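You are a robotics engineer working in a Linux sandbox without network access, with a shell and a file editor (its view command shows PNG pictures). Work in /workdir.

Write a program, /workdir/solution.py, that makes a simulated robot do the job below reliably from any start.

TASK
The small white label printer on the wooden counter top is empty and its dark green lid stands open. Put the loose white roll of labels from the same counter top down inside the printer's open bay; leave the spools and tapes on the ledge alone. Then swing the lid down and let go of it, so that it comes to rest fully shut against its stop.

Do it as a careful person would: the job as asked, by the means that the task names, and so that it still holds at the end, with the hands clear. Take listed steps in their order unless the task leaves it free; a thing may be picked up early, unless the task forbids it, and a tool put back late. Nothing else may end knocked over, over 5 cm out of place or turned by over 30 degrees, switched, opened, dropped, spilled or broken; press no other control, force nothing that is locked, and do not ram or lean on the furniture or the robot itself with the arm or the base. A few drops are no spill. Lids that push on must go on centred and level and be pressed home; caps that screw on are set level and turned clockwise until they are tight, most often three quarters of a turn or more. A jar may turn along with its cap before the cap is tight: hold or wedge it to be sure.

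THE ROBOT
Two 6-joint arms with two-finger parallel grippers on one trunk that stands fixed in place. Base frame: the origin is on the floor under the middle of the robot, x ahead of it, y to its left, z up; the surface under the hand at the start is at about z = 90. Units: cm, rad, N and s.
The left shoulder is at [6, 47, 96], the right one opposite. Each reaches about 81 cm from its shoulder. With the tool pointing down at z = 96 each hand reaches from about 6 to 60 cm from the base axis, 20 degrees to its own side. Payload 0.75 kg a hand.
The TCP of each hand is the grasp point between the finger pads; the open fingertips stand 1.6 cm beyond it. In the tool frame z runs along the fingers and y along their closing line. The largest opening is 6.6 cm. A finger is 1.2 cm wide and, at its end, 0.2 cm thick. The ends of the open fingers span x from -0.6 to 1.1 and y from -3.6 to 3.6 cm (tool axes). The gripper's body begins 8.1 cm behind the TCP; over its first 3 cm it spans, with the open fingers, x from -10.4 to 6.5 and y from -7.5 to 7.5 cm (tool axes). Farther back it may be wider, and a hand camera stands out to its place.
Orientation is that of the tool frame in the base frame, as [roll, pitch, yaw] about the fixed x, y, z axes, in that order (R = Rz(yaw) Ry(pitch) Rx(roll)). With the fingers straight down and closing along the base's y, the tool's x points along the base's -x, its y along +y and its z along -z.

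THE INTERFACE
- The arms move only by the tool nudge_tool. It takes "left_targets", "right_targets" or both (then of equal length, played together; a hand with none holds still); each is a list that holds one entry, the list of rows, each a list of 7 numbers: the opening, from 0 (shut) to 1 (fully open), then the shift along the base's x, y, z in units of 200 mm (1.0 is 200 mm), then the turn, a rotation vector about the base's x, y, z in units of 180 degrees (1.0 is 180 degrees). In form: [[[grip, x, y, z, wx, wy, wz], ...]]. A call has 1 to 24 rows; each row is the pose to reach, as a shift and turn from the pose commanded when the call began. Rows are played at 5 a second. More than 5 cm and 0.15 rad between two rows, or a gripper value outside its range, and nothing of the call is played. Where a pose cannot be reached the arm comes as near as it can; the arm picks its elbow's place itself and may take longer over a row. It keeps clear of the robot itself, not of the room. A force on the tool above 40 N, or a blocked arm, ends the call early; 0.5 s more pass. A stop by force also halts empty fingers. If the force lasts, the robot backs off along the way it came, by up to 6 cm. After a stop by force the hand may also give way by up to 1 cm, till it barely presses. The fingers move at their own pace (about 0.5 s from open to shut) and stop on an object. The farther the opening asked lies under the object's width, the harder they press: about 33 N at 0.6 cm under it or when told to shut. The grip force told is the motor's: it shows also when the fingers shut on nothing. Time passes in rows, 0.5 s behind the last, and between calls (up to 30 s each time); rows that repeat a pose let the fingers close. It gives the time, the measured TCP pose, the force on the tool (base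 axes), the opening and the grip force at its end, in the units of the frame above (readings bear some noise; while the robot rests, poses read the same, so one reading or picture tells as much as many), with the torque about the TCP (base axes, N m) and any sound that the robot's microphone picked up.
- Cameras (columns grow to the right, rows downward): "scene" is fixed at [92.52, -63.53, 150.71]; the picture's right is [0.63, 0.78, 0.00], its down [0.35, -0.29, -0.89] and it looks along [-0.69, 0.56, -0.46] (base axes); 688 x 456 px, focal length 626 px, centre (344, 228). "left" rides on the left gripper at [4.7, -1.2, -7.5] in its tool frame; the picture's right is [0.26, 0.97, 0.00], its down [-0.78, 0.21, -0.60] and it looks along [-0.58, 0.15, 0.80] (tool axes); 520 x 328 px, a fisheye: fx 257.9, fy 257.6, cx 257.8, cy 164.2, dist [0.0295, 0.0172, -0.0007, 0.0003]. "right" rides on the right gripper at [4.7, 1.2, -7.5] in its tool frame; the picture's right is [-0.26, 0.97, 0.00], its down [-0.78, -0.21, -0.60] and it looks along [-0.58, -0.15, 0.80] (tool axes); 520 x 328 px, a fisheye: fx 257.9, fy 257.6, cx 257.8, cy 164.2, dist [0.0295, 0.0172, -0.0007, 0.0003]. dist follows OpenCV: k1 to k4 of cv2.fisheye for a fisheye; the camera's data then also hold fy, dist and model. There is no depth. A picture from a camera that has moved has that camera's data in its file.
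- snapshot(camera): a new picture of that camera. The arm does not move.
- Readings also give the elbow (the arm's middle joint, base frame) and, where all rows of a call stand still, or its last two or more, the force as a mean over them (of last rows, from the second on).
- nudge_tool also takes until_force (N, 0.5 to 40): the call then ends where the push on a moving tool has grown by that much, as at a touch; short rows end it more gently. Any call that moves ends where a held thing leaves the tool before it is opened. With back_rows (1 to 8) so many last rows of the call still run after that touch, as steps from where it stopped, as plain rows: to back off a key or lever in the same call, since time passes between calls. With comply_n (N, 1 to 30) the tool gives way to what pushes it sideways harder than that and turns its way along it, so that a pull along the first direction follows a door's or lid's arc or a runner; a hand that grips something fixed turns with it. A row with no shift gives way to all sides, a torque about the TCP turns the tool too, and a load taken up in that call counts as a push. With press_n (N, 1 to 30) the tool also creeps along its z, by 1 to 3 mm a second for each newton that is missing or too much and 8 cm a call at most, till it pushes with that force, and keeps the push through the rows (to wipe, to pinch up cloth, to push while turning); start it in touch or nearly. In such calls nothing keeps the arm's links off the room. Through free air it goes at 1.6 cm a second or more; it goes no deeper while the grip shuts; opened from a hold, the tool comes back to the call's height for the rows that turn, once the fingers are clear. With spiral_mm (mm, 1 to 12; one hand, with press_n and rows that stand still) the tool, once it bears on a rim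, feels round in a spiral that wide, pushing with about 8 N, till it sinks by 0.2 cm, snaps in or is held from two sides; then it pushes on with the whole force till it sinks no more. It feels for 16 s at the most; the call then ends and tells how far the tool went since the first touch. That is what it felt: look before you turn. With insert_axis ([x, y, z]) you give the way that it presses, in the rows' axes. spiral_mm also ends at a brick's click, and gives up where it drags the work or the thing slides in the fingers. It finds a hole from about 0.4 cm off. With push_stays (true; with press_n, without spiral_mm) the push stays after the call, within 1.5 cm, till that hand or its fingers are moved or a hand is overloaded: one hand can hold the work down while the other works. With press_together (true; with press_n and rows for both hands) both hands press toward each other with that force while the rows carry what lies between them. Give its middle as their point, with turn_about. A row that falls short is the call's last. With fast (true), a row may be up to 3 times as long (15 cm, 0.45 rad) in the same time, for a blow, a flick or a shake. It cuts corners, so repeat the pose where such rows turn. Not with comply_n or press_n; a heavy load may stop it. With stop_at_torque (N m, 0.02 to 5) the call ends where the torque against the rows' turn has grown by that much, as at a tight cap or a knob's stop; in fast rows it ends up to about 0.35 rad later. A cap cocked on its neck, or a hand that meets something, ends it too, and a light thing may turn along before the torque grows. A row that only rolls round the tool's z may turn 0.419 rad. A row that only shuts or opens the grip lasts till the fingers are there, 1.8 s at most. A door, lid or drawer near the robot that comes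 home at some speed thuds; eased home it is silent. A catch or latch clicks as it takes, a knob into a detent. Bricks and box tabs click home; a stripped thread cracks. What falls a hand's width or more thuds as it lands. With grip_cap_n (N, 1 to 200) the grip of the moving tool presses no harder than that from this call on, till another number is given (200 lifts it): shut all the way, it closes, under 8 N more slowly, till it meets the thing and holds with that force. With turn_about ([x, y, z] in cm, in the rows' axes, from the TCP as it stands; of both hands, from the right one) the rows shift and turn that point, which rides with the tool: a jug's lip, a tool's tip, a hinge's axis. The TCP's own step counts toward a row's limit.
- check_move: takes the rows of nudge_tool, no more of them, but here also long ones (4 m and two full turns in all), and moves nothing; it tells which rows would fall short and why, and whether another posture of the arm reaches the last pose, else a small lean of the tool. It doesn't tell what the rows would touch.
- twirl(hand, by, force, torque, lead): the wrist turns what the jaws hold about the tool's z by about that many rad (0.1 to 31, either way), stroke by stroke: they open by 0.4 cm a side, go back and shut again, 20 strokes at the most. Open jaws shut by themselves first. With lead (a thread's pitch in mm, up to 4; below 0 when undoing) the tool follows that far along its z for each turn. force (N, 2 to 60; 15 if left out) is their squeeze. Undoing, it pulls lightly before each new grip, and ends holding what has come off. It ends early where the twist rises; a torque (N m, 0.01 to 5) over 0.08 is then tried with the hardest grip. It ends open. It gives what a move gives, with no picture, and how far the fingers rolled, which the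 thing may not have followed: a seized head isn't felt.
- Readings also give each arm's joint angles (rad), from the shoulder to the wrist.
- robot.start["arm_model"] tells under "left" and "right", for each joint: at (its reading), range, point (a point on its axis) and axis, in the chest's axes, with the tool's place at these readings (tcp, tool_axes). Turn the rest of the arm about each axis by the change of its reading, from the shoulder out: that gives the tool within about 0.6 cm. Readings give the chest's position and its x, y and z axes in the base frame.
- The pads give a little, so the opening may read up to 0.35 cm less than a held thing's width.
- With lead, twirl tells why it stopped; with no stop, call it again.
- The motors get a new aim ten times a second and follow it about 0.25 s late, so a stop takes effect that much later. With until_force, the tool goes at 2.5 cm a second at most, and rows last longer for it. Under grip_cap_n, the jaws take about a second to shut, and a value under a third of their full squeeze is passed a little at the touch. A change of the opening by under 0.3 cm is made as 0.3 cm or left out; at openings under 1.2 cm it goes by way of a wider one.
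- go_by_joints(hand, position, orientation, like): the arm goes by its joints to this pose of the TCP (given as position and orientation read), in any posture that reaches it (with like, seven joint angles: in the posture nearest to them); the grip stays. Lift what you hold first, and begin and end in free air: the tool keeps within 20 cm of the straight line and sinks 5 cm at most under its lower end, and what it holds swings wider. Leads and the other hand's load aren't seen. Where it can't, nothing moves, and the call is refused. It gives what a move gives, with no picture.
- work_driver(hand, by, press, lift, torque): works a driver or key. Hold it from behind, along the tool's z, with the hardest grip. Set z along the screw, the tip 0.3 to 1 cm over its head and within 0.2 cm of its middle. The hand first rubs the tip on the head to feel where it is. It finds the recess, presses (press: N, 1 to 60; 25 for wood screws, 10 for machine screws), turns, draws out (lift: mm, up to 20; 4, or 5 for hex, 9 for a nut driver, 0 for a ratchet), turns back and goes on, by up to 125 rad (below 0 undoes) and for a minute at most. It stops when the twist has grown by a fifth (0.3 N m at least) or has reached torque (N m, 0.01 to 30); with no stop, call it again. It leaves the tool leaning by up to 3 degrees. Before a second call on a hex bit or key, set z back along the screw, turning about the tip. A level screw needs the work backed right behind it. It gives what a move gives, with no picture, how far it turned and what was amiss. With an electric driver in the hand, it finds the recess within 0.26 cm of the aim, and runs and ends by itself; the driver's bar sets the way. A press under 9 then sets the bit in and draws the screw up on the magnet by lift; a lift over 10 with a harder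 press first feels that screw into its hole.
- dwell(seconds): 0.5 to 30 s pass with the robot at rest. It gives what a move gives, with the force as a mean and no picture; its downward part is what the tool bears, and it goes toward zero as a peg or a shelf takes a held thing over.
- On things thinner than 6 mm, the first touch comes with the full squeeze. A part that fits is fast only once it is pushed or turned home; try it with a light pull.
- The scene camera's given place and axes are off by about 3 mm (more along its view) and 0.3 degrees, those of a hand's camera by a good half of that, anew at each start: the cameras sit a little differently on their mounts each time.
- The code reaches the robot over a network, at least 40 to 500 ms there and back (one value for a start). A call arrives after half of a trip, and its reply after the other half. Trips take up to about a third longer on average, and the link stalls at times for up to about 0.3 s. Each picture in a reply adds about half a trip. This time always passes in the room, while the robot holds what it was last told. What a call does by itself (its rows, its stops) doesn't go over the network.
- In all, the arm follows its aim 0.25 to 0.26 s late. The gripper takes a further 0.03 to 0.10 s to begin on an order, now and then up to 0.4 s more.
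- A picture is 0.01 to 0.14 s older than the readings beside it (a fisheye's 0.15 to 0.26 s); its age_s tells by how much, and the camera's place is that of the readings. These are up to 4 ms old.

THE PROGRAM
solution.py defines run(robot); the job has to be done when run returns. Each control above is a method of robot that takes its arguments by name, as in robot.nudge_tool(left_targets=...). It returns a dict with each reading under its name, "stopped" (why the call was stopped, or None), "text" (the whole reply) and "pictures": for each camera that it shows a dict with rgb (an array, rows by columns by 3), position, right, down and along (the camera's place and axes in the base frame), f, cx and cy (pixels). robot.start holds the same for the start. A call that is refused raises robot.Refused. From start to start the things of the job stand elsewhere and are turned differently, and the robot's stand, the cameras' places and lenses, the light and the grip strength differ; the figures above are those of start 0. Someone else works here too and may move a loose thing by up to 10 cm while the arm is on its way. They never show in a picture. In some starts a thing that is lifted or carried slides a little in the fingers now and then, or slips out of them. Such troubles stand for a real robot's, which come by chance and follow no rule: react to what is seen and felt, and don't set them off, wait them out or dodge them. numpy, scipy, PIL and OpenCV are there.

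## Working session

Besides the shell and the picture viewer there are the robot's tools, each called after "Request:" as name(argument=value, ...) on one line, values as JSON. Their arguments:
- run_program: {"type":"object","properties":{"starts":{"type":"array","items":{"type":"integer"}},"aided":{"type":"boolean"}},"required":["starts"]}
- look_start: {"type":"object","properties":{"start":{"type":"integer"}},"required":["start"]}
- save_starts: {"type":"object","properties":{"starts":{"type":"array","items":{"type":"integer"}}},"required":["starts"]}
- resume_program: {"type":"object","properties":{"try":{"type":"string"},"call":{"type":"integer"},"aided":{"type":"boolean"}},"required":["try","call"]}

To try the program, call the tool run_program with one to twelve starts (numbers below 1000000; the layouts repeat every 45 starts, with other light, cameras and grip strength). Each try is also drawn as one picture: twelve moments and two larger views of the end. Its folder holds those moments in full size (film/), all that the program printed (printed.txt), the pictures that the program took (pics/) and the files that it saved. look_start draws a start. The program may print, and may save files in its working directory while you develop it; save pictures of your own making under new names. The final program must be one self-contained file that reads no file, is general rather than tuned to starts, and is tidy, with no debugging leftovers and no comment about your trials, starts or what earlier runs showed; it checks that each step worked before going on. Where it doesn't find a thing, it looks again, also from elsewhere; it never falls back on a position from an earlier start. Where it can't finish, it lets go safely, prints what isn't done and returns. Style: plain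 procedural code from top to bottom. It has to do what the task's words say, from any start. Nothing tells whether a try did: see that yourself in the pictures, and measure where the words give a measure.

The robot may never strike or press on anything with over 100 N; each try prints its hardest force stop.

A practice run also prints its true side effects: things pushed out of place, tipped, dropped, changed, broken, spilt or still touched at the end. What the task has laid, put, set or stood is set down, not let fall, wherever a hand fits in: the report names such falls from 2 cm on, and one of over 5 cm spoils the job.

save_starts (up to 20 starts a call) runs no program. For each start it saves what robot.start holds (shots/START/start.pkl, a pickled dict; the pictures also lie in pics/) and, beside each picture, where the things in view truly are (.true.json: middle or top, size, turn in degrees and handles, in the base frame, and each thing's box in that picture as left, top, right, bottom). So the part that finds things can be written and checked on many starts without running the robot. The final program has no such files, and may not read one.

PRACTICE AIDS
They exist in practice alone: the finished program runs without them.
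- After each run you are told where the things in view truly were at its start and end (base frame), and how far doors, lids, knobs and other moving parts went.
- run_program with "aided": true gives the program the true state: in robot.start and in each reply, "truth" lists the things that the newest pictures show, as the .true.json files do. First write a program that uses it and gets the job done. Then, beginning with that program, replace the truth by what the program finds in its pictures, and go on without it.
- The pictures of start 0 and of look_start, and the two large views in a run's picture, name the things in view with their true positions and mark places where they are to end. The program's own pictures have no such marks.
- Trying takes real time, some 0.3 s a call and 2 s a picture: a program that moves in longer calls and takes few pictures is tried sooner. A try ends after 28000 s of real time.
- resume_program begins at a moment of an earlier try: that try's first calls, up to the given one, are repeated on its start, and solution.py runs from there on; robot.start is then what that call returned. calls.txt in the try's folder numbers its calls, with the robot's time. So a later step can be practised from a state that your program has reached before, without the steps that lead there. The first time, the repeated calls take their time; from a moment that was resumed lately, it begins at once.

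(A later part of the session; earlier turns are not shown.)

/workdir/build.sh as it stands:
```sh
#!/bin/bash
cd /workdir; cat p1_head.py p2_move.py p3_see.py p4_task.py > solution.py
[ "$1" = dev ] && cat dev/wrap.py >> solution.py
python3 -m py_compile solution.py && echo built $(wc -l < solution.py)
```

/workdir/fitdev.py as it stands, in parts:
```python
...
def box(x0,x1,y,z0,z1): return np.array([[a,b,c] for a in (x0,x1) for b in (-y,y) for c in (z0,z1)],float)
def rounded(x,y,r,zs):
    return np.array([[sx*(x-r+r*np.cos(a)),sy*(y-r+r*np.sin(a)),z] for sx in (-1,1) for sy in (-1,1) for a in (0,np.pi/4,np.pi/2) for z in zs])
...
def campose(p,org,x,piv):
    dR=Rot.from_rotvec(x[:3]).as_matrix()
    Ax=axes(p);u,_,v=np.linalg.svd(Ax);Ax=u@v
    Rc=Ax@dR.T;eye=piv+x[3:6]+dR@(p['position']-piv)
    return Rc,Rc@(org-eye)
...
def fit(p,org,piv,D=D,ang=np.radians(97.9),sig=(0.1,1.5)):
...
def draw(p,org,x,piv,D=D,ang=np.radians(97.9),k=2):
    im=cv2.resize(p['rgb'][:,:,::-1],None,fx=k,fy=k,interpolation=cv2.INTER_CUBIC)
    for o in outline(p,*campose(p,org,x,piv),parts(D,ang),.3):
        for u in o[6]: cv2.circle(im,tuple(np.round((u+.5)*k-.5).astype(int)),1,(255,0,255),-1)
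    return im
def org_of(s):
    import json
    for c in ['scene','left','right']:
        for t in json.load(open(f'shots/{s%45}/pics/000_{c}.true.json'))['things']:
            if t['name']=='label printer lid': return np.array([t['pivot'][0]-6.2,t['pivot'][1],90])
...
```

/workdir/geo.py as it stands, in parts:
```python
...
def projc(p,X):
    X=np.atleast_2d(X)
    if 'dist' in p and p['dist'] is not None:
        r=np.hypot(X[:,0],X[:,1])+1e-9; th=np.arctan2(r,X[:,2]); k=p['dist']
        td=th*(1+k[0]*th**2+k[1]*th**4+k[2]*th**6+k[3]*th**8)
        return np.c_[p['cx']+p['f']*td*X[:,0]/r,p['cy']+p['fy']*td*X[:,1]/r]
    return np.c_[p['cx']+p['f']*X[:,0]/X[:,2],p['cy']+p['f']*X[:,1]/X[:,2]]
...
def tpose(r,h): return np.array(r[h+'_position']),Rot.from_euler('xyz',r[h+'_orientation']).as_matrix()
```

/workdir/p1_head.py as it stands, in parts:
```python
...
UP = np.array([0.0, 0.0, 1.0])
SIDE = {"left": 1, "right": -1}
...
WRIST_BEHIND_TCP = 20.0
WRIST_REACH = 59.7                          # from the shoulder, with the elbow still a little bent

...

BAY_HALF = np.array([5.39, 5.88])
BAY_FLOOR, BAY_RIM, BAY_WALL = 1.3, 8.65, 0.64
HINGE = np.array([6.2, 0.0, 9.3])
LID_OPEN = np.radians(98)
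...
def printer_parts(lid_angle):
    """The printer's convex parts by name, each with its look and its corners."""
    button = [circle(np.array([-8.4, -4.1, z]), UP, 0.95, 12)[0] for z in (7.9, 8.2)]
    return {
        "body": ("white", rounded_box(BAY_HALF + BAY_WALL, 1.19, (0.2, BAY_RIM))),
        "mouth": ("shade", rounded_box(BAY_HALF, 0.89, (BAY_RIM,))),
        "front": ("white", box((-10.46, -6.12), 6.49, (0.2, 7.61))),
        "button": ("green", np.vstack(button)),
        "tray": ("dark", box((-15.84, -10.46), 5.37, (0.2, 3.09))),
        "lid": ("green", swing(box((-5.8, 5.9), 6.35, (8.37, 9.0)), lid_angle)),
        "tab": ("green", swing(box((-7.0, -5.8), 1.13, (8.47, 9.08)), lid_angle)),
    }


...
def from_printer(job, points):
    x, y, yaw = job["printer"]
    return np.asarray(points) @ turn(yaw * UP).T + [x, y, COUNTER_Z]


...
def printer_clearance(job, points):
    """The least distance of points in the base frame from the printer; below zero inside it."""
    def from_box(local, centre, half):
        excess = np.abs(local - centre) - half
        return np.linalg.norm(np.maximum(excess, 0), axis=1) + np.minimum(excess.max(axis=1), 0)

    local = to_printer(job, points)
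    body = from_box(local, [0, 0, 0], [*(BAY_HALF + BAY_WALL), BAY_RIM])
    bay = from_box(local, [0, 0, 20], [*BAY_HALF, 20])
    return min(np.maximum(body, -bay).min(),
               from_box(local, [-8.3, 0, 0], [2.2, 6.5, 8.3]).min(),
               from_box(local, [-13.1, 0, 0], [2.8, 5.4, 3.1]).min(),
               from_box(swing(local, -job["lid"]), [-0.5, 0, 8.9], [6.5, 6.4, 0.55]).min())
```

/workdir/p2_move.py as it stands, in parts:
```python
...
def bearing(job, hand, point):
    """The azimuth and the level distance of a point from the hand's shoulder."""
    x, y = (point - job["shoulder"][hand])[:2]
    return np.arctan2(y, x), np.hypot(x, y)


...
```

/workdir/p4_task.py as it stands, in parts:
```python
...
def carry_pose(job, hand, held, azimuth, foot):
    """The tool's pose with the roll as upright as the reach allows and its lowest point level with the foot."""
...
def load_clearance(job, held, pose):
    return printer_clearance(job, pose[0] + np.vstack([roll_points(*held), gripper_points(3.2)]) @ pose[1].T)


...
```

```bash
cd /workdir && sed -n 80,200p fitdev.py; cat geo.py; cat clr.py; nproc
```

```text
    return M,tot
def campose(p,org,x,piv):
    dR=Rot.from_rotvec(x[:3]).as_matrix()
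    Ax=axes(p);u,_,v=np.linalg.svd(Ax);Ax=u@v
    Rc=Ax@dR.T;eye=piv+x[3:6]+dR@(p['position']-piv)
    return Rc,Rc@(org-eye)
def coarse(p,F,mask,org,x,piv,prt,span=30):
    ol=outline(p,*campose(p,org,x,piv),prt,1.0)
    s=np.arange(-span,span+1,2);SX,SY=np.meshgrid(s,s);sh=np.c_[SX.ravel(),SY.ravel()];sc=0
    for i,k,A,B,T,X,uv,n in ol:
        if k=='bay' or not len(X): continue
        f=cv2.GaussianBlur(F[k],(0,0),1.5)
        def at(f,q): q=(q[None]+sh[:,None]).astype(np.float32);return cv2.remap(f,q[...,0],q[...,1],cv2.INTER_LINEAR,borderMode=cv2.BORDER_REPLICATE)
        sc=sc+(np.clip(at(f,uv-3*n)-at(f,uv+3*n),-.1,.2)*(at(mask,uv)==0)).sum(1)
    b=sh[np.argmax(sc)];c=np.vstack([o[6] for o in ol]).mean(0)
    Rc,_=campose(p,org,x,piv);w=np.cross(rayc(p,c+b)[0]@Rc,rayc(p,c)[0]@Rc)
    x=x.copy();x[:3]+=w;x[3:6]-=np.cross(w,p['position']-piv);return x
def fit(p,org,piv,D=D,ang=np.radians(97.9),sig=(0.1,1.5)):
    F=feats(p);mask=fingers(p);prt=parts(D,ang);x=np.zeros(6)
    x=coarse(p,F,mask,org,x,piv,prt,36 if 'dist' in p else 10)
    for w in (12,8,5,3,2.5):
        M,tot=match(p,F,mask,outline(p,*campose(p,org,x,piv),prt),w)
        X,U,N,Wt=[np.concatenate([m[k] for m in M]) for k in (4,5,6,7)]
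        def res(x):
            Rc,tc=campose(p,org,x,piv);return np.r_[Wt*((projc(p,X@Rc.T+tc)-U)*N).sum(1),x[:3]/sig[0],x[3:]/sig[1]]
        x=least_squares(res,x,loss='cauchy',f_scale=max(.7,w/4),x_scale=[.05]*3+[1]*3).x
    e=res(x)[:-6]/Wt
    return x,M,(abs(e)<1).sum()/tot,tot
def draw(p,org,x,piv,D=D,ang=np.radians(97.9),k=2):
    im=cv2.resize(p['rgb'][:,:,::-1],None,fx=k,fy=k,interpolation=cv2.INTER_CUBIC)
    for o in outline(p,*campose(p,org,x,piv),parts(D,ang),.3):
        for u in o[6]: cv2.circle(im,tuple(np.round((u+.5)*k-.5).astype(int)),1,(255,0,255),-1)
    return im
def org_of(s):
    import json
    for c in ['scene','left','right']:
        for t in json.load(open(f'shots/{s%45}/pics/000_{c}.true.json'))['things']:
            if t['name']=='label printer lid': return np.array([t['pivot'][0]-6.2,t['pivot'][1],90])
if __name__=='__main__':
    data=[]
    for run,s in (('006_start1',1),('006_start5',5),('004_start0',0)):
        for e in pickle.load(open(f'runs/{run}/log.pkl','rb')):
            if e['cam']=='scene' or (s==0 and e['cam']=='left'): continue
            data.append((e['pic'],org_of(s),tpose(e['r'],e['cam'])[0],s))
    for s in range(0,35,2):
        p=pickle.load(open(f'shots/{s}/start.pkl','rb'))['pictures']['scene'];data.append((p,org_of(s),p['position'],s))
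    keys=list(D)
    for it in range(3):
        fits=[fit(p,o,piv,D,sig=(0.1,1.5) if 'dist' in p else (.005,.3)) for p,o,piv,s in data]
        good=[i for i,f in enumerate(fits) if f[2]>0.35]
        def res(v):
            DD=dict(zip(keys,v[:len(keys)]));prt=parts(DD,np.radians(97.9));out=[(v[:len(keys)]-v0[:len(keys)])*1.0]
            for n,i in enumerate(good):
                p,o,piv,s=data[i];x=v[len(keys)+6*n:][:6];Rc,tc=campose(p,o,x,piv)
                for j,A,B,T,X,U,N,W in fits[i][1]:
                    V=prt[j][1];X=V[A]+T[:,None]*(V[B]-V[A]);out.append(W*((projc(p,X@Rc.T+tc)-U)*N).sum(1))
                out.append(x/([.1]*3+[1.5]*3) if 'dist' in p else x/([.003]*3+[.2]*3))
            return np.concatenate(out)
        v0=np.r_[[D[k] for k in keys],np.concatenate([fits[i][0] for i in good])]
        v=least_squares(res,v0,loss='cauchy',f_scale=.7,x_scale='jac',max_nfev=8).x
        D.update(zip(keys,v[:len(keys)]));print({k:round(float(x),2) for k,x in D.items()})
    for (p,o,piv,s),f in zip(data,fits):
        if 'dist' in p: print(s,piv,np.degrees(f[0][:3]),f[0][3:],round(f[2],2),f[3])
    print([round(f[2],2) for d,f in zip(data,fits) if 'dist' not in d[0]])
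    ims=[draw(data[i][0],data[i][1],fits[i][0],data[i][2],D) for i in (1,4,11,16)]
    cv2.imwrite('z.png',np.vstack([np.hstack(ims[:2]),np.hstack(ims[2:])]))
import numpy as np, cv2, pickle
from scipy.spatial.transform import Rotation as Rot
np.set_printoptions(precision=2, suppress=True, linewidth=160)
def axes(p): return np.array([p['right'],p['down'],p['along']])
def projc(p,X):
    X=np.atleast_2d(X)
    if 'dist' in p and p['dist'] is not None:
        r=np.hypot(X[:,0],X[:,1])+1e-9; th=np.arctan2(r,X[:,2]); k=p['dist']
        td=th*(1+k[0]*th**2+k[1]*th**4+k[2]*th**6+k[3]*th**8)
        return np.c_[p['cx']+p['f']*td*X[:,0]/r,p['cy']+p['fy']*td*X[:,1]/r]
    return np.c_[p['cx']+p['f']*X[:,0]/X[:,2],p['cy']+p['f']*X[:,1]/X[:,2]]
def proj(p,X): return projc(p,(np.atleast_2d(X)-p['position'])@axes(p).T)
def rayc(p,uv):
    uv=np.atleast_2d(uv).astype(float)
    x=(uv[:,0]-p['cx'])/p['f'];y=(uv[:,1]-p['cy'])/p.get('fy',p['f'])
    if 'dist' in p and p['dist'] is not None:
        td=np.hypot(x,y)+1e-9; th=td.copy(); k=p['dist']
        for _ in range(15): th=td/(1+k[0]*th**2+k[1]*th**4+k[2]*th**6+k[3]*th**8)
        return np.c_[np.sin(th)*x/td,np.sin(th)*y/td,np.cos(th)]
    d=np.c_[x,y,np.ones(len(x))]; return d/np.linalg.norm(d,axis=1)[:,None]
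def ray(p,uv): return rayc(p,uv)@axes(p)
def tpose(r,h): return np.array(r[h+'_position']),Rot.from_euler('xyz',r[h+'_orientation']).as_matrix()
from geo import *
def toolR(az,tilt,spin=0): return Rot.from_euler('zyz',[-spin,-tilt,az]).as_matrix()@np.diag([-1,1,-1.])
def finger(sg,w):
    P=[]
    for z in np.arange(1.6,-7,-.25):
        d=1.6-z;x0=max(-0.2-0.466*d,-3.2);x1=min(1.0+0.21*d,2.8);t=np.interp(d,[0,1.6,3.6,6.1],[.2,.8,1.45,2.2])
        for x in (x0,x1):
            for y in (0,t): P.append([x,sg*(w/2+y),z])
    return np.array(P)
def body(h):
    cy=-1.2 if h=='left' else 1.2
    P=[[x,cy+y,z] for x,z in((5.6,-7),(6.5,-8.4),(4.2,-7.9)) for y in(-1.2,0,1.2)]
    P+=[[x,y,z] for x in(-2.5,2.2) for y in np.linspace(-7.7,7.7,9) for z in(-7,-10)]
    P+=[[x,y,z] for x,z in((-10.4,-12),(-9.8,-9.6),(-8,-9.2)) for y in(-2.3,0,2.3)]
    return np.array(P)
def sdbox(P,c,hs):
    q=abs(P-c)-hs;return np.linalg.norm(np.maximum(q,0),axis=1)+np.minimum(q.max(1),0)
def sd(P):
    q=abs(P[:,:2])-[4.5,5.0];ins=0.88-(np.linalg.norm(np.maximum(q,0),axis=1)+np.minimum(q.max(1),0))
    wall=abs(ins+.32)-.32;dz=P[:,2]-8.65
    d=np.hypot(np.maximum(wall,0),np.maximum(dz,0))+np.minimum(np.maximum(wall,dz),0)
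    d=np.minimum(d,sdbox(P,[-8.3,0,4],[2.2,6.5,4.3]))
    a=np.radians(97.9);Q=P-[6.2,0,9.3];L=np.c_[-np.cos(a)*Q[:,0]+np.sin(a)*Q[:,2],Q[:,1],np.sin(a)*Q[:,0]+np.cos(a)*Q[:,2]]
    return np.minimum(d,sdbox(L,[6.7,0,-.4],[6.5,6.4,.55]))
a=np.arange(24)*np.pi/12
from scipy.optimize import minimize
for h,b in (('left',(48.2,7)),('left',(48.2,2)),('left',(48.2,-3)),('left',(53.2,2)),('left',(53.2,-3)),('right',(48.2,-8)),('right',(53.2,-3)),('right',(58.2,-8))):
  sh=np.array([6,47 if h=='left' else -47,96.]);O=np.array([*b,90]);az0=np.arctan2(b[1]-sh[1],b[0]-6)
  for side in (1,-1):
    out=[]
    for daz in (-20,0,20):
      for phi in (10,20,):
        az=az0+np.radians(daz);ph=np.radians(phi)
        Rg=toolR(0,ph).T;up=Rg[:,2];fw=Rg[:,0]
        top=np.array([0.24,-side*2.4,0.3])
        roll=np.array([top+3.6*(np.cos(t)*fw+np.sin(t)*np.array([0,1,0]))-up*z for t in a for z in np.linspace(0,5.5,6)]);c=top-2.75*up
        G=np.vstack([roll,finger(1,3.1),finger(-1,3.1),body(h)])
        def poses(o):
            res=[]
            for zb in (9.6,8,6,4,2.5,1.3):
                for th in np.radians(np.arange(phi,60,.5)):
                    R=Rot.from_euler('z',az).as_matrix()@Rot.from_euler('y',-(th-ph)*0).as_matrix()@toolR(0,ph)
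                    R=Rot.from_rotvec((th-ph)*np.array([np.sin(az0),-np.cos(az0),0])).as_matrix()@R
                    t=np.array([o[0],o[1],0])-R@c;t[2]=zb-(roll@R.T)[:,2].min()
                    if np.linalg.norm(O+t-20*R[:,2]-sh)<59.7: break
                res.append((t,R,th))
            return res
        ps=poses([0,0]);PP=np.vstack([G@R.T+t for t,R,th in ps[1:]])
        g=[(sd(PP+[x,y,0]).min(),x,y) for x in np.arange(-1.4,1.5,.2) for y in np.arange(-1.4,1.5,.2)]
        m=max(g);out.append(f'd{daz} f{phi}: {m[0]:.2f} ({m[1]:.1f},{m[2]:.1f}) th{np.degrees(ps[0][2]):.0f}/{np.degrees(ps[-1][2]):.0f}')
    print(h,b,side,' | '.join(out))
2
```

```bash
cd /workdir && cat > fit2.py <<'EOF'
from fitdev import *
import fitdev as fd, glob
D=dict(bx=6.03,by=6.52,rim=8.65,wall=0.64,rc=1.19,kx0=-10.46,kx1=-6.12,ky=6.49,kz=7.61,tx=-15.84,ty=5.37,tz=3.09,l0=0.3,l1=12.1,ly=6.35,la=-0.7,lb=-0.1,tab=13.2,taby=1.13,ta=-0.6,tb=0.0,br=.95,hx=6.2,hz=9.3,ux=-8.4,uy=-4.1,uz=8.2)
def parts(D,ang):
    def lp(P):
        c,s=np.cos(ang),np.sin(ang)
        return np.c_[D['hx']-c*P[:,0]+s*P[:,2],P[:,1],D['hz']+s*P[:,0]+c*P[:,2]]
    a=np.arange(12)*np.pi/6
    return [('white',rounded(D['bx'],D['by'],D['rc'],(0.2,D['rim']))),
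     ('white',box(D['kx0'],D['kx1'],D['ky'],0.2,D['kz'])),
     ('dark',box(D['tx'],D['kx0'],D['ty'],0.2,D['tz'])),
     ('green',lp(box(D['l0'],D['l1'],D['ly'],D['la'],D['lb']))),
     ('green',lp(box(D['l1'],D['tab'],D['taby'],D['ta'],D['tb']))),
     ('green',np.array([[D['ux']+D['br']*np.cos(t),D['uy']+D['br']*np.sin(t),z] for t in a for z in (D['uz']-.3,D['uz'])])),
     ('bay',rounded(D['bx']-D['wall'],D['by']-D['wall'],D['rc']-0.3,(D['rim'],)))]
fd.parts=parts
data=[]
for run,s in (('006_start1',1),('006_start5',5)):
    for e in pickle.load(open(f'runs/{run}/log.pkl','rb')):
        if e['cam']!='scene': data.append((e['pic'],org_of(s),tpose(e['r'],e['cam'])[0],97.9))
for run in ['007_start1']+glob.glob('008_*',root_dir='runs'):
    s=int(run.split('start')[1])
    for v in pickle.load(open(f'runs/{run}/views.pkl','rb')):
        l=v['truth'].get('label printer lid');c=v['camera']
        if not l or np.linalg.norm(np.array(l['pivot'])-org_of(s)-[6.2,0,9.3])>.3: continue
        if c=='scene':
            if l['now']<1: data.append((v['pic'],org_of(s),v['pic']['position'],0))
        elif v['now'][c+'_gripper_width']>6.3 and abs(v['now'][c+'_position'][1]-org_of(s)[1])<8: data.append((v['pic'],org_of(s),tpose(v['now'],c)[0],l['now']))
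for s in range(0,35,4):
    p=pickle.load(open(f'shots/{s}/start.pkl','rb'))['pictures']['scene'];data.append((p,org_of(s),p['position'],97.9))
keys=list(D);print(len(data))
for it in range(3):
    fits=[fit(p,o,piv,D,np.radians(a),sig=(0.1,1.5) if 'dist' in p else (.005,.3)) for p,o,piv,a in data]
    good=[i for i,f in enumerate(fits) if f[2]>0.35]
    pr=np.array([1. if k not in('hz',) else 100 for k in keys])
    def res(v):
        DD=dict(zip(keys,v[:len(keys)]));out=[(v[:len(keys)]-v0[:len(keys)])*pr];pp={a:parts(DD,np.radians(a)) for a in {d[3] for d in data}}
        for n,i in enumerate(good):
            p,o,piv,a=data[i];x=v[len(keys)+6*n:][:6];Rc,tc=campose(p,o,x,piv);prt=pp[a]
            XX=np.vstack([prt[j][1][A]+T[:,None]*(prt[j][1][B]-prt[j][1][A]) for j,A,B,T,*_ in fits[i][1]]);U,N,W=cat[i]
            out.append(W*((projc(p,XX@Rc.T+tc)-U)*N).sum(1))
            out.append(x/([.1]*3+[1.5]*3) if 'dist' in p else x/([.003]*3+[.2]*3))
        return np.concatenate(out)
    cat={i:[np.concatenate([m[k] for m in fits[i][1]]) for k in (5,6,7)] for i in good}
    v0=np.r_[[D[k] for k in keys],np.concatenate([fits[i][0] for i in good])]
    v=least_squares(res,v0,loss='cauchy',f_scale=.7,x_scale='jac',max_nfev=6).x
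    D.update(zip(keys,v[:len(keys)]));print({k:round(float(x),2) for k,x in D.items()},flush=True)
print([(round(f[2],2),int(d[3])) for d,f in zip(data,fits)])
cl=[i for i,d in enumerate(data) if d[3]<1 and 'dist' in d[0]]
ims=[draw(data[i][0],data[i][1],fits[i][0],data[i][2],D,np.radians(data[i][3]),k=3)[:520,250:1150] for i in (cl[0],cl[-1],cl[-2],cl[-3])]
cv2.imwrite('z.png',np.vstack([np.hstack(ims[:2]),np.hstack(ims[2:])]))
EOF
time python3 fit2.py
```

```text
61
{'bx': 5.99, 'by': 6.51, 'rim': 8.57, 'wall': 0.6, 'rc': 1.06, 'kx0': -10.56, 'kx1': -6.13, 'ky': 6.51, 'kz': 7.49, 'tx': -15.97, 'ty': 5.37, 'tz': 3.04, 'l0': 0.15, 'l1': 12.02, 'ly': 6.41, 'la': -0.67, 'lb': -0.15, 'tab': 13.16, 'taby': 1.11, 'ta': -0.59, 'tb': 0.08, 'br': 0.97, 'hx': 6.1, 'hz': 9.32, 'ux': -8.54, 'uy': -4.02, 'uz': 8.1}
{'bx': 5.99, 'by': 6.51, 'rim': 8.46, 'wall': 0.58, 'rc': 1.02, 'kx0': -10.57, 'kx1': -6.15, 'ky': 6.51, 'kz': 7.36, 'tx': -15.98, 'ty': 5.35, 'tz': 2.93, 'l0': 0.09, 'l1': 11.96, 'ly': 6.43, 'la': -0.64, 'lb': -0.13, 'tab': 13.13, 'taby': 1.1, 'ta': -0.61, 'tb': 0.1, 'br': 0.97, 'hx': 6.05, 'hz': 9.29, 'ux': -8.58, 'uy': -4.01, 'uz': 7.99}
{'bx': 5.98, 'by': 6.5, 'rim': 8.42, 'wall': 0.58, 'rc': 1.0, 'kx0': -10.57, 'kx1': -6.15, 'ky': 6.5, 'kz': 7.33, 'tx': -15.97, 'ty': 5.35, 'tz': 2.89, 'l0': 0.07, 'l1': 11.93, 'ly': 6.43, 'la': -0.62, 'lb': -0.11, 'tab': 13.11, 'taby': 1.1, 'ta': -0.6, 'tb': 0.1, 'br': 0.97, 'hx': 6.01, 'hz': 9.29, 'ux': -8.58, 'uy': -4.01, 'uz': 7.95}
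[(np.float64(0.54), 97), (np.float64(0.54), 97), (np.float64(0.65), 97), (np.float64(0.64), 97), (np.float64(0.65), 97), (np.float64(0.55), 97), (np.float64(0.56), 97), (np.float64(0.54), 97), (np.float64(0.68), 97), (np.float64(0.82), 97), (np.float64(0.67), 97), (np.float64(0.75), 97), (np.float64(0.78), 97), (np.float64(0.81), 97), (np.float64(0.77), 97), (np.float64(0.72), 97), (np.float64(0.58), 97), (np.float64(0.74), 97), (np.float64(0.71), 97), (np.float64(0.75), 0), (np.float64(0.77), 0), (np.float64(0.8), 0), (np.float64(0.81), 0), (np.float64(0.8), 97), (np.float64(0.81), 97), (np.float64(0.89), 97), (np.float64(0.62), 97), (np.float64(0.82), 97), (np.float64(0.81), 97), (np.float64(0.85), 97), (np.float64(0.77), 0), (np.float64(0.91), 0), (np.float64(0.75), 97), (np.float64(0.75), 97), (np.float64(0.76), 97), (np.float64(0.78), 97), (np.float64(0.75), 97), (np.float64(0.76), 97), (np.float64(0.79), 97), (np.float64(0.76), 97), (np.float64(0.78), 97), (np.float64(0.74), 97), (np.float64(0.77), 97), (np.float64(0.67), 0), (np.float64(0.77), 0), (np.float64(0.81), 97), (np.float64(0.78), 97), (np.float64(0.74), 97), (np.float64(0.71), 97), (np.float64(0.75), 97), (np.float64(0.72), 0), (np.float64(0.86), 0), (np.float64(0.84), 97), (np.float64(0.7), 97), (np.float64(0.74), 97), (np.float64(0.77), 97), (np.float64(0.78), 97), (np.float64(0.8), 97), (np.float64(0.64), 97), (np.float64(0.78), 97), (np.float64(0.8), 97)]
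real	0m53.175s
user	0m56.844s
sys	0m1.376s
```

```bash
cd /workdir && sed -i "s/^D=dict(.*/D={'bx': 5.98, 'by': 6.5, 'rim': 8.6, 'wall': 0.58, 'rc': 1.0, 'kx0': -10.57, 'kx1': -6.15, 'ky': 6.5, 'kz': 7.5, 'tx': -15.97, 'ty': 5.35, 'tz': 3.07, 'l0': 0.07, 'l1': 11.93, 'ly': 6.43, 'la': -0.62, 'lb': -0.11, 'tab': 13.11, 'taby': 1.1, 'ta': -0.6, 'tb': 0.1, 'br': 0.97, 'hx': 6.01, 'hz': 9.47, 'ux': -8.58, 'uy': -4.01, 'uz': 8.13}/; s/not in('hz',) else 100/not in('rim','bx') else 300/; s/range(3):/range(4):/" fit2.py && python3 fit2.py | cut -c1-500 | head -4
```

```text
61
{'bx': 5.98, 'by': 6.5, 'rim': 8.6, 'wall': 0.58, 'rc': 1.0, 'kx0': -10.57, 'kx1': -6.15, 'ky': 6.49, 'kz': 7.5, 'tx': -15.97, 'ty': 5.36, 'tz': 3.07, 'l0': 0.06, 'l1': 11.92, 'ly': 6.43, 'la': -0.61, 'lb': -0.1, 'tab': 13.1, 'taby': 1.09, 'ta': -0.6, 'tb': 0.11, 'br': 0.97, 'hx': 6.0, 'hz': 9.47, 'ux': -8.57, 'uy': -4.01, 'uz': 8.12}
{'bx': 5.98, 'by': 6.5, 'rim': 8.6, 'wall': 0.58, 'rc': 1.0, 'kx0': -10.57, 'kx1': -6.16, 'ky': 6.49, 'kz': 7.51, 'tx': -15.98, 'ty': 5.36, 'tz': 3.06, 'l0': 0.06, 'l1': 11.92, 'ly': 6.43, 'la': -0.61, 'lb': -0.1, 'tab': 13.1, 'taby': 1.09, 'ta': -0.6, 'tb': 0.1, 'br': 0.98, 'hx': 6.0, 'hz': 9.47, 'ux': -8.57, 'uy': -4.01, 'uz': 8.13}
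{'bx': 5.98, 'by': 6.5, 'rim': 8.6, 'wall': 0.58, 'rc': 1.0, 'kx0': -10.57, 'kx1': -6.16, 'ky': 6.49, 'kz': 7.51, 'tx': -15.98, 'ty': 5.35, 'tz': 3.06, 'l0': 0.06, 'l1': 11.92, 'ly': 6.43, 'la': -0.61, 'lb': -0.1, 'tab': 13.11, 'taby': 1.09, 'ta': -0.6, 'tb': 0.1, 'br': 0.97, 'hx': 6.0, 'hz': 9.47, 'ux': -8.57, 'uy': -4.01, 'uz': 8.12}
```

View /workdir/z.png

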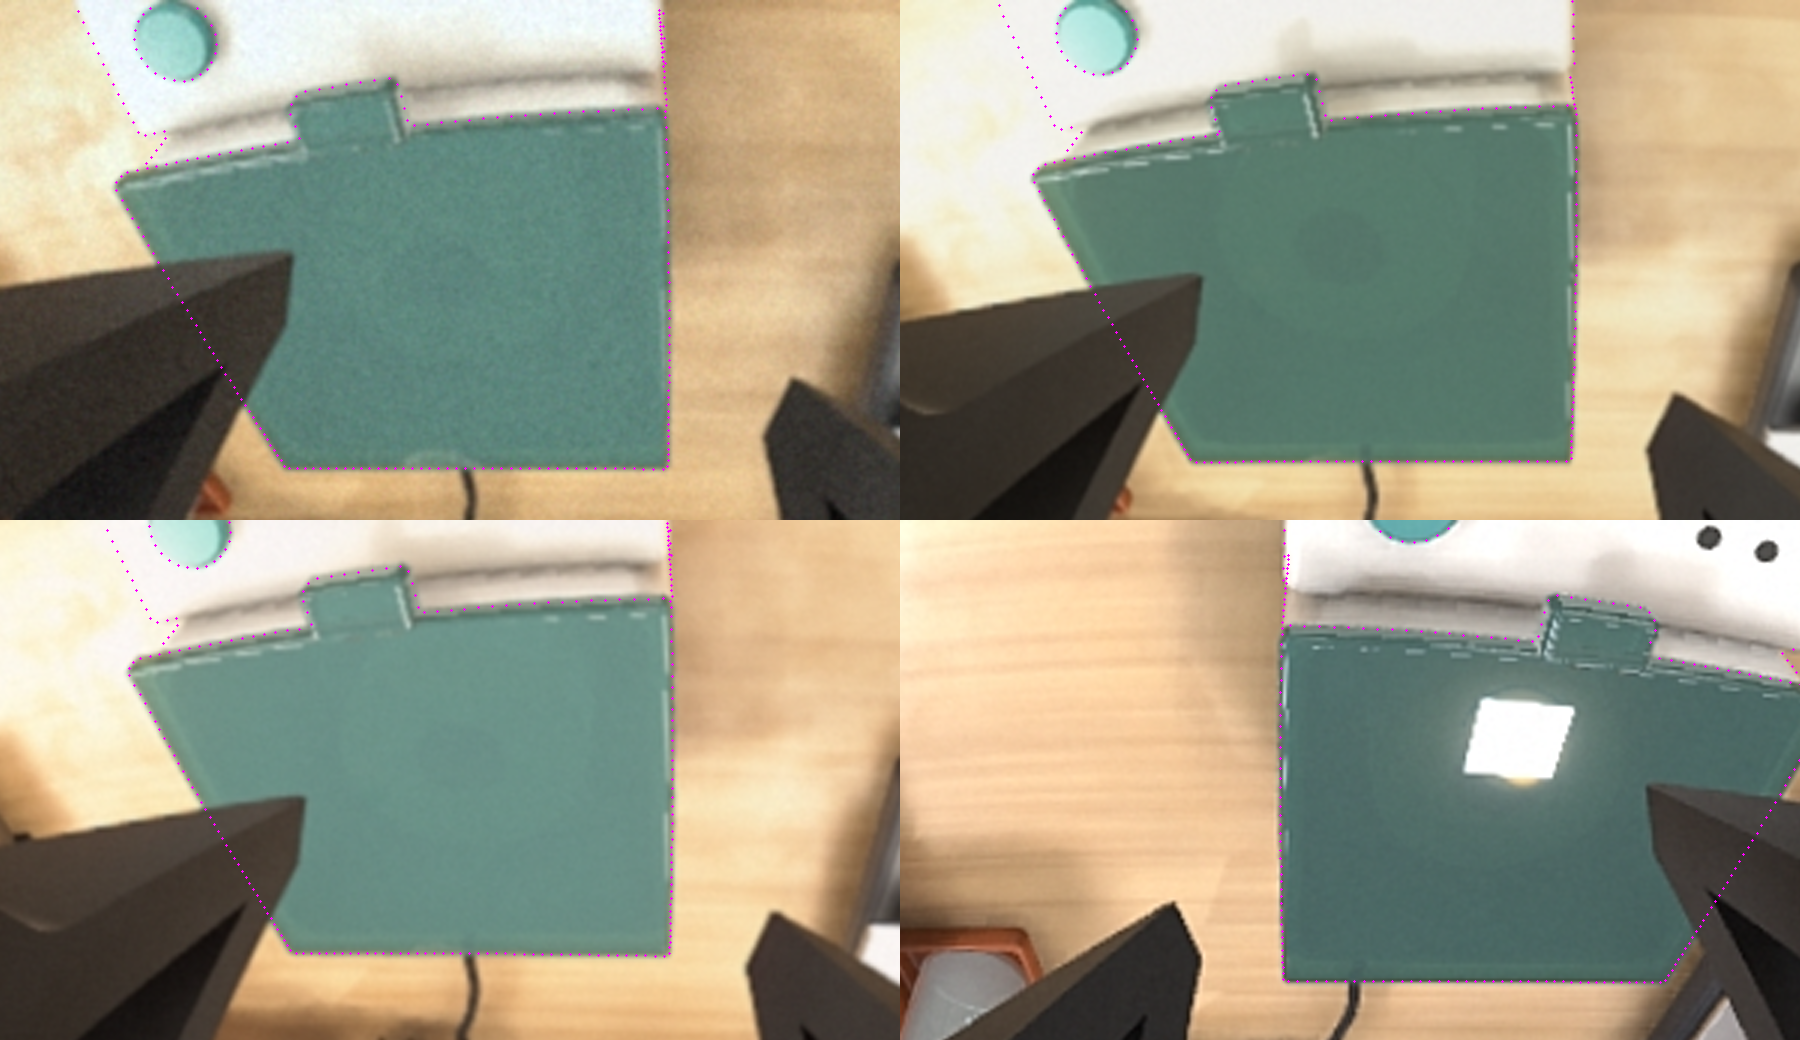

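```bash
cd /workdir && python3 - <<'EOF'
import re
s=open('p1_head.py').read()
s=s.replace("BAY_HALF = np.array([5.39, 5.88])","BAY_HALF = np.array([5.4, 5.92])").replace("1.3, 8.65, 0.64","1.3, 8.6, 0.58").replace("[6.2, 0.0, 9.3]","[6.0, 0.0, 9.47]")
s=s.replace("np.array([-8.4, -4.1, z]), UP, 0.95, 12)[0] for z in (7.9, 8.2)","np.array([-8.57, -4.01, z]), UP, 0.97, 12)[0] for z in (7.82, 8.12)")
s=s.replace("BAY_WALL, 1.19,","BAY_WALL, 1.0,").replace("BAY_HALF, 0.89,","BAY_HALF, 0.7,")
s=s.replace("box((-10.46, -6.12), 6.49, (0.2, 7.61))","box((-10.57, -6.16), 6.49, (0.2, 7.51))").replace("box((-15.84, -10.46), 5.37, (0.2, 3.09))","box((-15.98, -10.57), 5.35, (0.2, 3.06))")
s=s.replace("box((-5.8, 5.9), 6.35, (8.37, 9.0))","box((-5.92, 5.94), 6.43, (8.86, 9.37))").replace("box((-7.0, -5.8), 1.13, (8.47, 9.08))","box((-7.1, -5.92), 1.09, (8.87, 9.57))")
s=s.replace("[-13.1, 0, 0], [2.8, 5.4, 3.1]","[-13.2, 0, 0], [2.8, 5.4, 3.1]").replace("[-0.5, 0, 8.9], [6.5, 6.4, 0.55]","[-0.55, 0, 9.15], [6.55, 6.45, 0.4]")
s=s.replace("WRIST_REACH = 59.7 ","WRIST_REACH = 58.5 ")
open('p1_head.py','w').write(s)
EOF
./build.sh; cat > t3.py <<'EOF'
import pickle,glob,numpy as np,solution as S
np.set_printoptions(precision=2,suppress=True,linewidth=160)
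for s in range(35):
    st=pickle.load(open(f'shots/{s}/start.pkl','rb'))
    l,r=np.array(st['left_position']),np.array(st['right_position'])
    if abs(l-[30,47,116]).max()>1.5 or abs(r-[30,-47,116]).max()>1.5: print(s,l,r)
print(list(st))
for b in ((48.2,2),(48.2,-3),(53.2,2),(53.2,-3),(48.2,-8),(53.2,-8),(58.2,-3),(58.2,2)):
  for hand in ('left',):
    job={'printer':np.array([*b,0]),'lid':S.LID_OPEN,'error':{hand:np.zeros(6)},'shoulder':{hand:np.array([6,47*S.SIDE[hand],96.])}}
    out=[]
    for pl in (16,24):
      for az in (-22,-35,-50,-65):
        a=np.radians(pl);held=(np.array([.3,2.2*S.SIDE[hand],.25]),np.array([-np.sin(a),0,-np.cos(a)]))
        ps=[S.carry_pose(job,hand,held,np.radians(az)*S.SIDE[hand],S.from_printer(job,[0,0,h])) for h in (11.6,8,5,1.3)]
        offs=[np.array([x,y,0]) for x in np.arange(-1.2,1.3,.3) for y in np.arange(-1.5,1.6,.3)]
        c,o=max(((min(S.load_clearance(job,held,(p+o,R)) for p,R in ps[1:]),tuple(o)) for o in offs))
        out.append(f'p{pl} az{az}: {c:.2f} ({o[0]:.1f},{o[1]:.1f}) l{np.degrees(np.arccos(-ps[0][1][2,2])):.0f}/{np.degrees(np.arccos(-ps[-1][1][2,2])):.0f} t{np.degrees(np.arccos((ps[-1][1]@held[1])[2])):.0f}')
    print(hand,b,round(S.bearing(job,hand,np.array([*b,0]))[1],1),'\n   ',' | '.join(out[:4]),'\n   ',' | '.join(out[4:]))
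EOF
python3 t3.py
```

```text
built 835
4 [ 27.34  22.54 122.54] [ 30.05 -47.   115.84]
32 [ 30.03  47.03 115.76] [ 28.03 -21.67 122.52]
['stopped', 'text', 'time', 'left_position', 'left_orientation', 'left_wrist_force', 'left_torque', 'left_gripper_width', 'left_finger_force', 'left_joint angles', 'left_elbow', 'right_position', 'right_orientation', 'right_wrist_force', 'right_torque', 'right_gripper_width', 'right_finger_force', 'right_joint angles', 'right_elbow', 'chest position', 'chest axes', 'pictures', 'arm_model']
left (48.2, 2) 61.7 
    p16 az-22: 0.99 (0.3,0.9) l35/23 t8 | p16 az-35: 0.74 (0.6,1.2) l33/22 t6 | p16 az-50: 0.54 (0.9,1.5) l31/20 t4 | p16 az-65: 0.23 (0.6,1.5) l30/19 t3 
    p24 az-22: 0.97 (0.6,1.2) l36/25 t1 | p24 az-35: 0.66 (0.9,1.5) l34/24 t0 | p24 az-50: 0.47 (1.2,1.5) l32/24 t0 | p24 az-65: 0.27 (0.9,1.5) l31/24 t0
left (48.2, -3) 65.4 
    p16 az-22: 0.92 (0.0,0.6) l44/33 t18 | p16 az-35: 0.57 (0.6,1.2) l42/31 t16 | p16 az-50: 0.34 (0.9,1.5) l41/30 t14 | p16 az-65: 0.11 (0.9,1.5) l39/28 t13 
    p24 az-22: 0.77 (0.3,0.9) l46/35 t12 | p24 az-35: 0.46 (0.6,1.5) l43/32 t8 | p24 az-50: 0.29 (0.9,1.5) l41/30 t6 | p24 az-65: 0.26 (1.2,1.5) l40/29 t5
left (53.2, 2) 65.2 
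    p16 az-22: 0.86 (0.3,0.9) l43/32 t17 | p16 az-35: 0.57 (0.6,1.2) l41/30 t14 | p16 az-50: 0.31 (0.9,1.5) l39/28 t13 | p16 az-65: 0.08 (0.9,1.5) l38/27 t12 
    p24 az-22: 0.73 (0.3,1.2) l44/33 t9 | p24 az-35: 0.48 (0.6,1.5) l42/31 t7 | p24 az-50: 0.33 (1.2,1.5) l40/29 t5 | p24 az-65: 0.21 (1.2,1.5) l39/29 t5
left (53.2, -3) 68.8 
    p16 az-22: 0.79 (0.3,0.6) l51/41 t26 | p16 az-35: 0.43 (0.6,1.2) l50/39 t24 | p16 az-50: -0.04 (1.2,1.5) l48/37 t22 | p16 az-65: -0.21 (1.2,1.5) l46/36 t21 
    p24 az-22: 0.68 (0.3,0.9) l53/42 t19 | p24 az-35: 0.33 (0.6,1.5) l51/40 t16 | p24 az-50: 0.02 (1.2,1.5) l49/38 t14 | p24 az-65: -0.05 (1.2,1.5) l48/37 t13
left (48.2, -8) 69.3 
    p16 az-22: 0.83 (0.0,0.3) l54/43 t29 | p16 az-35: 0.47 (0.6,0.9) l52/42 t26 | p16 az-50: 0.08 (0.9,1.5) l50/39 t24 | p16 az-65: -0.15 (1.2,1.5) l49/38 t23 
    p24 az-22: 0.80 (0.3,0.6) l55/45 t23 | p24 az-35: 0.31 (0.9,1.2) l53/43 t19 | p24 az-50: 0.08 (0.9,1.5) l51/40 t16 | p24 az-65: 0.00 (1.2,1.5) l49/39 t15
left (53.2, -8) 72.5 
    p16 az-22: 0.19 (0.6,0.9) l62/51 t37 | p16 az-35: 0.15 (0.6,1.2) l60/50 t34 | p16 az-50: -0.16 (1.2,1.5) l58/47 t32 | p16 az-65: -0.20 (1.2,1.5) l57/46 t31 
    p24 az-22: 0.02 (0.9,1.5) l64/53 t31 | p24 az-35: 0.21 (0.9,0.9) l61/51 t27 | p24 az-50: -0.14 (0.6,1.5) l59/48 t24 | p24 az-65: -0.26 (0.6,1.5) l57/47 t23
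left (58.2, -3) 72.3 
    p16 az-22: 0.25 (0.6,1.2) l60/50 t35 | p16 az-35: 0.09 (0.9,1.2) l58/48 t33 | p16 az-50: -0.16 (0.9,1.5) l57/46 t31 | p16 az-65: -0.27 (1.2,1.5) l55/45 t30 
    p24 az-22: -0.11 (0.9,1.5) l62/52 t29 | p24 az-35: 0.12 (0.9,1.5) l60/49 t25 | p24 az-50: -0.14 (0.3,1.5) l58/47 t23 | p24 az-65: -0.21 (1.2,1.5) l56/47 t23
left (58.2, 2) 68.9 
    p16 az-22: 0.70 (0.3,0.9) l51/40 t25 | p16 az-35: 0.21 (0.9,1.5) l49/39 t23 | p16 az-50: -0.07 (1.2,1.5) l48/37 t22 | p16 az-65: -0.23 (0.6,1.5) l47/36 t21 
    p24 az-22: 0.56 (0.3,1.2) l52/42 t18 | p24 az-35: 0.27 (0.9,1.5) l50/40 t16 | p24 az-50: -0.01 (1.2,1.5) l49/38 t14 | p24 az-65: -0.16 (0.3,1.5) l48/38 t14
```

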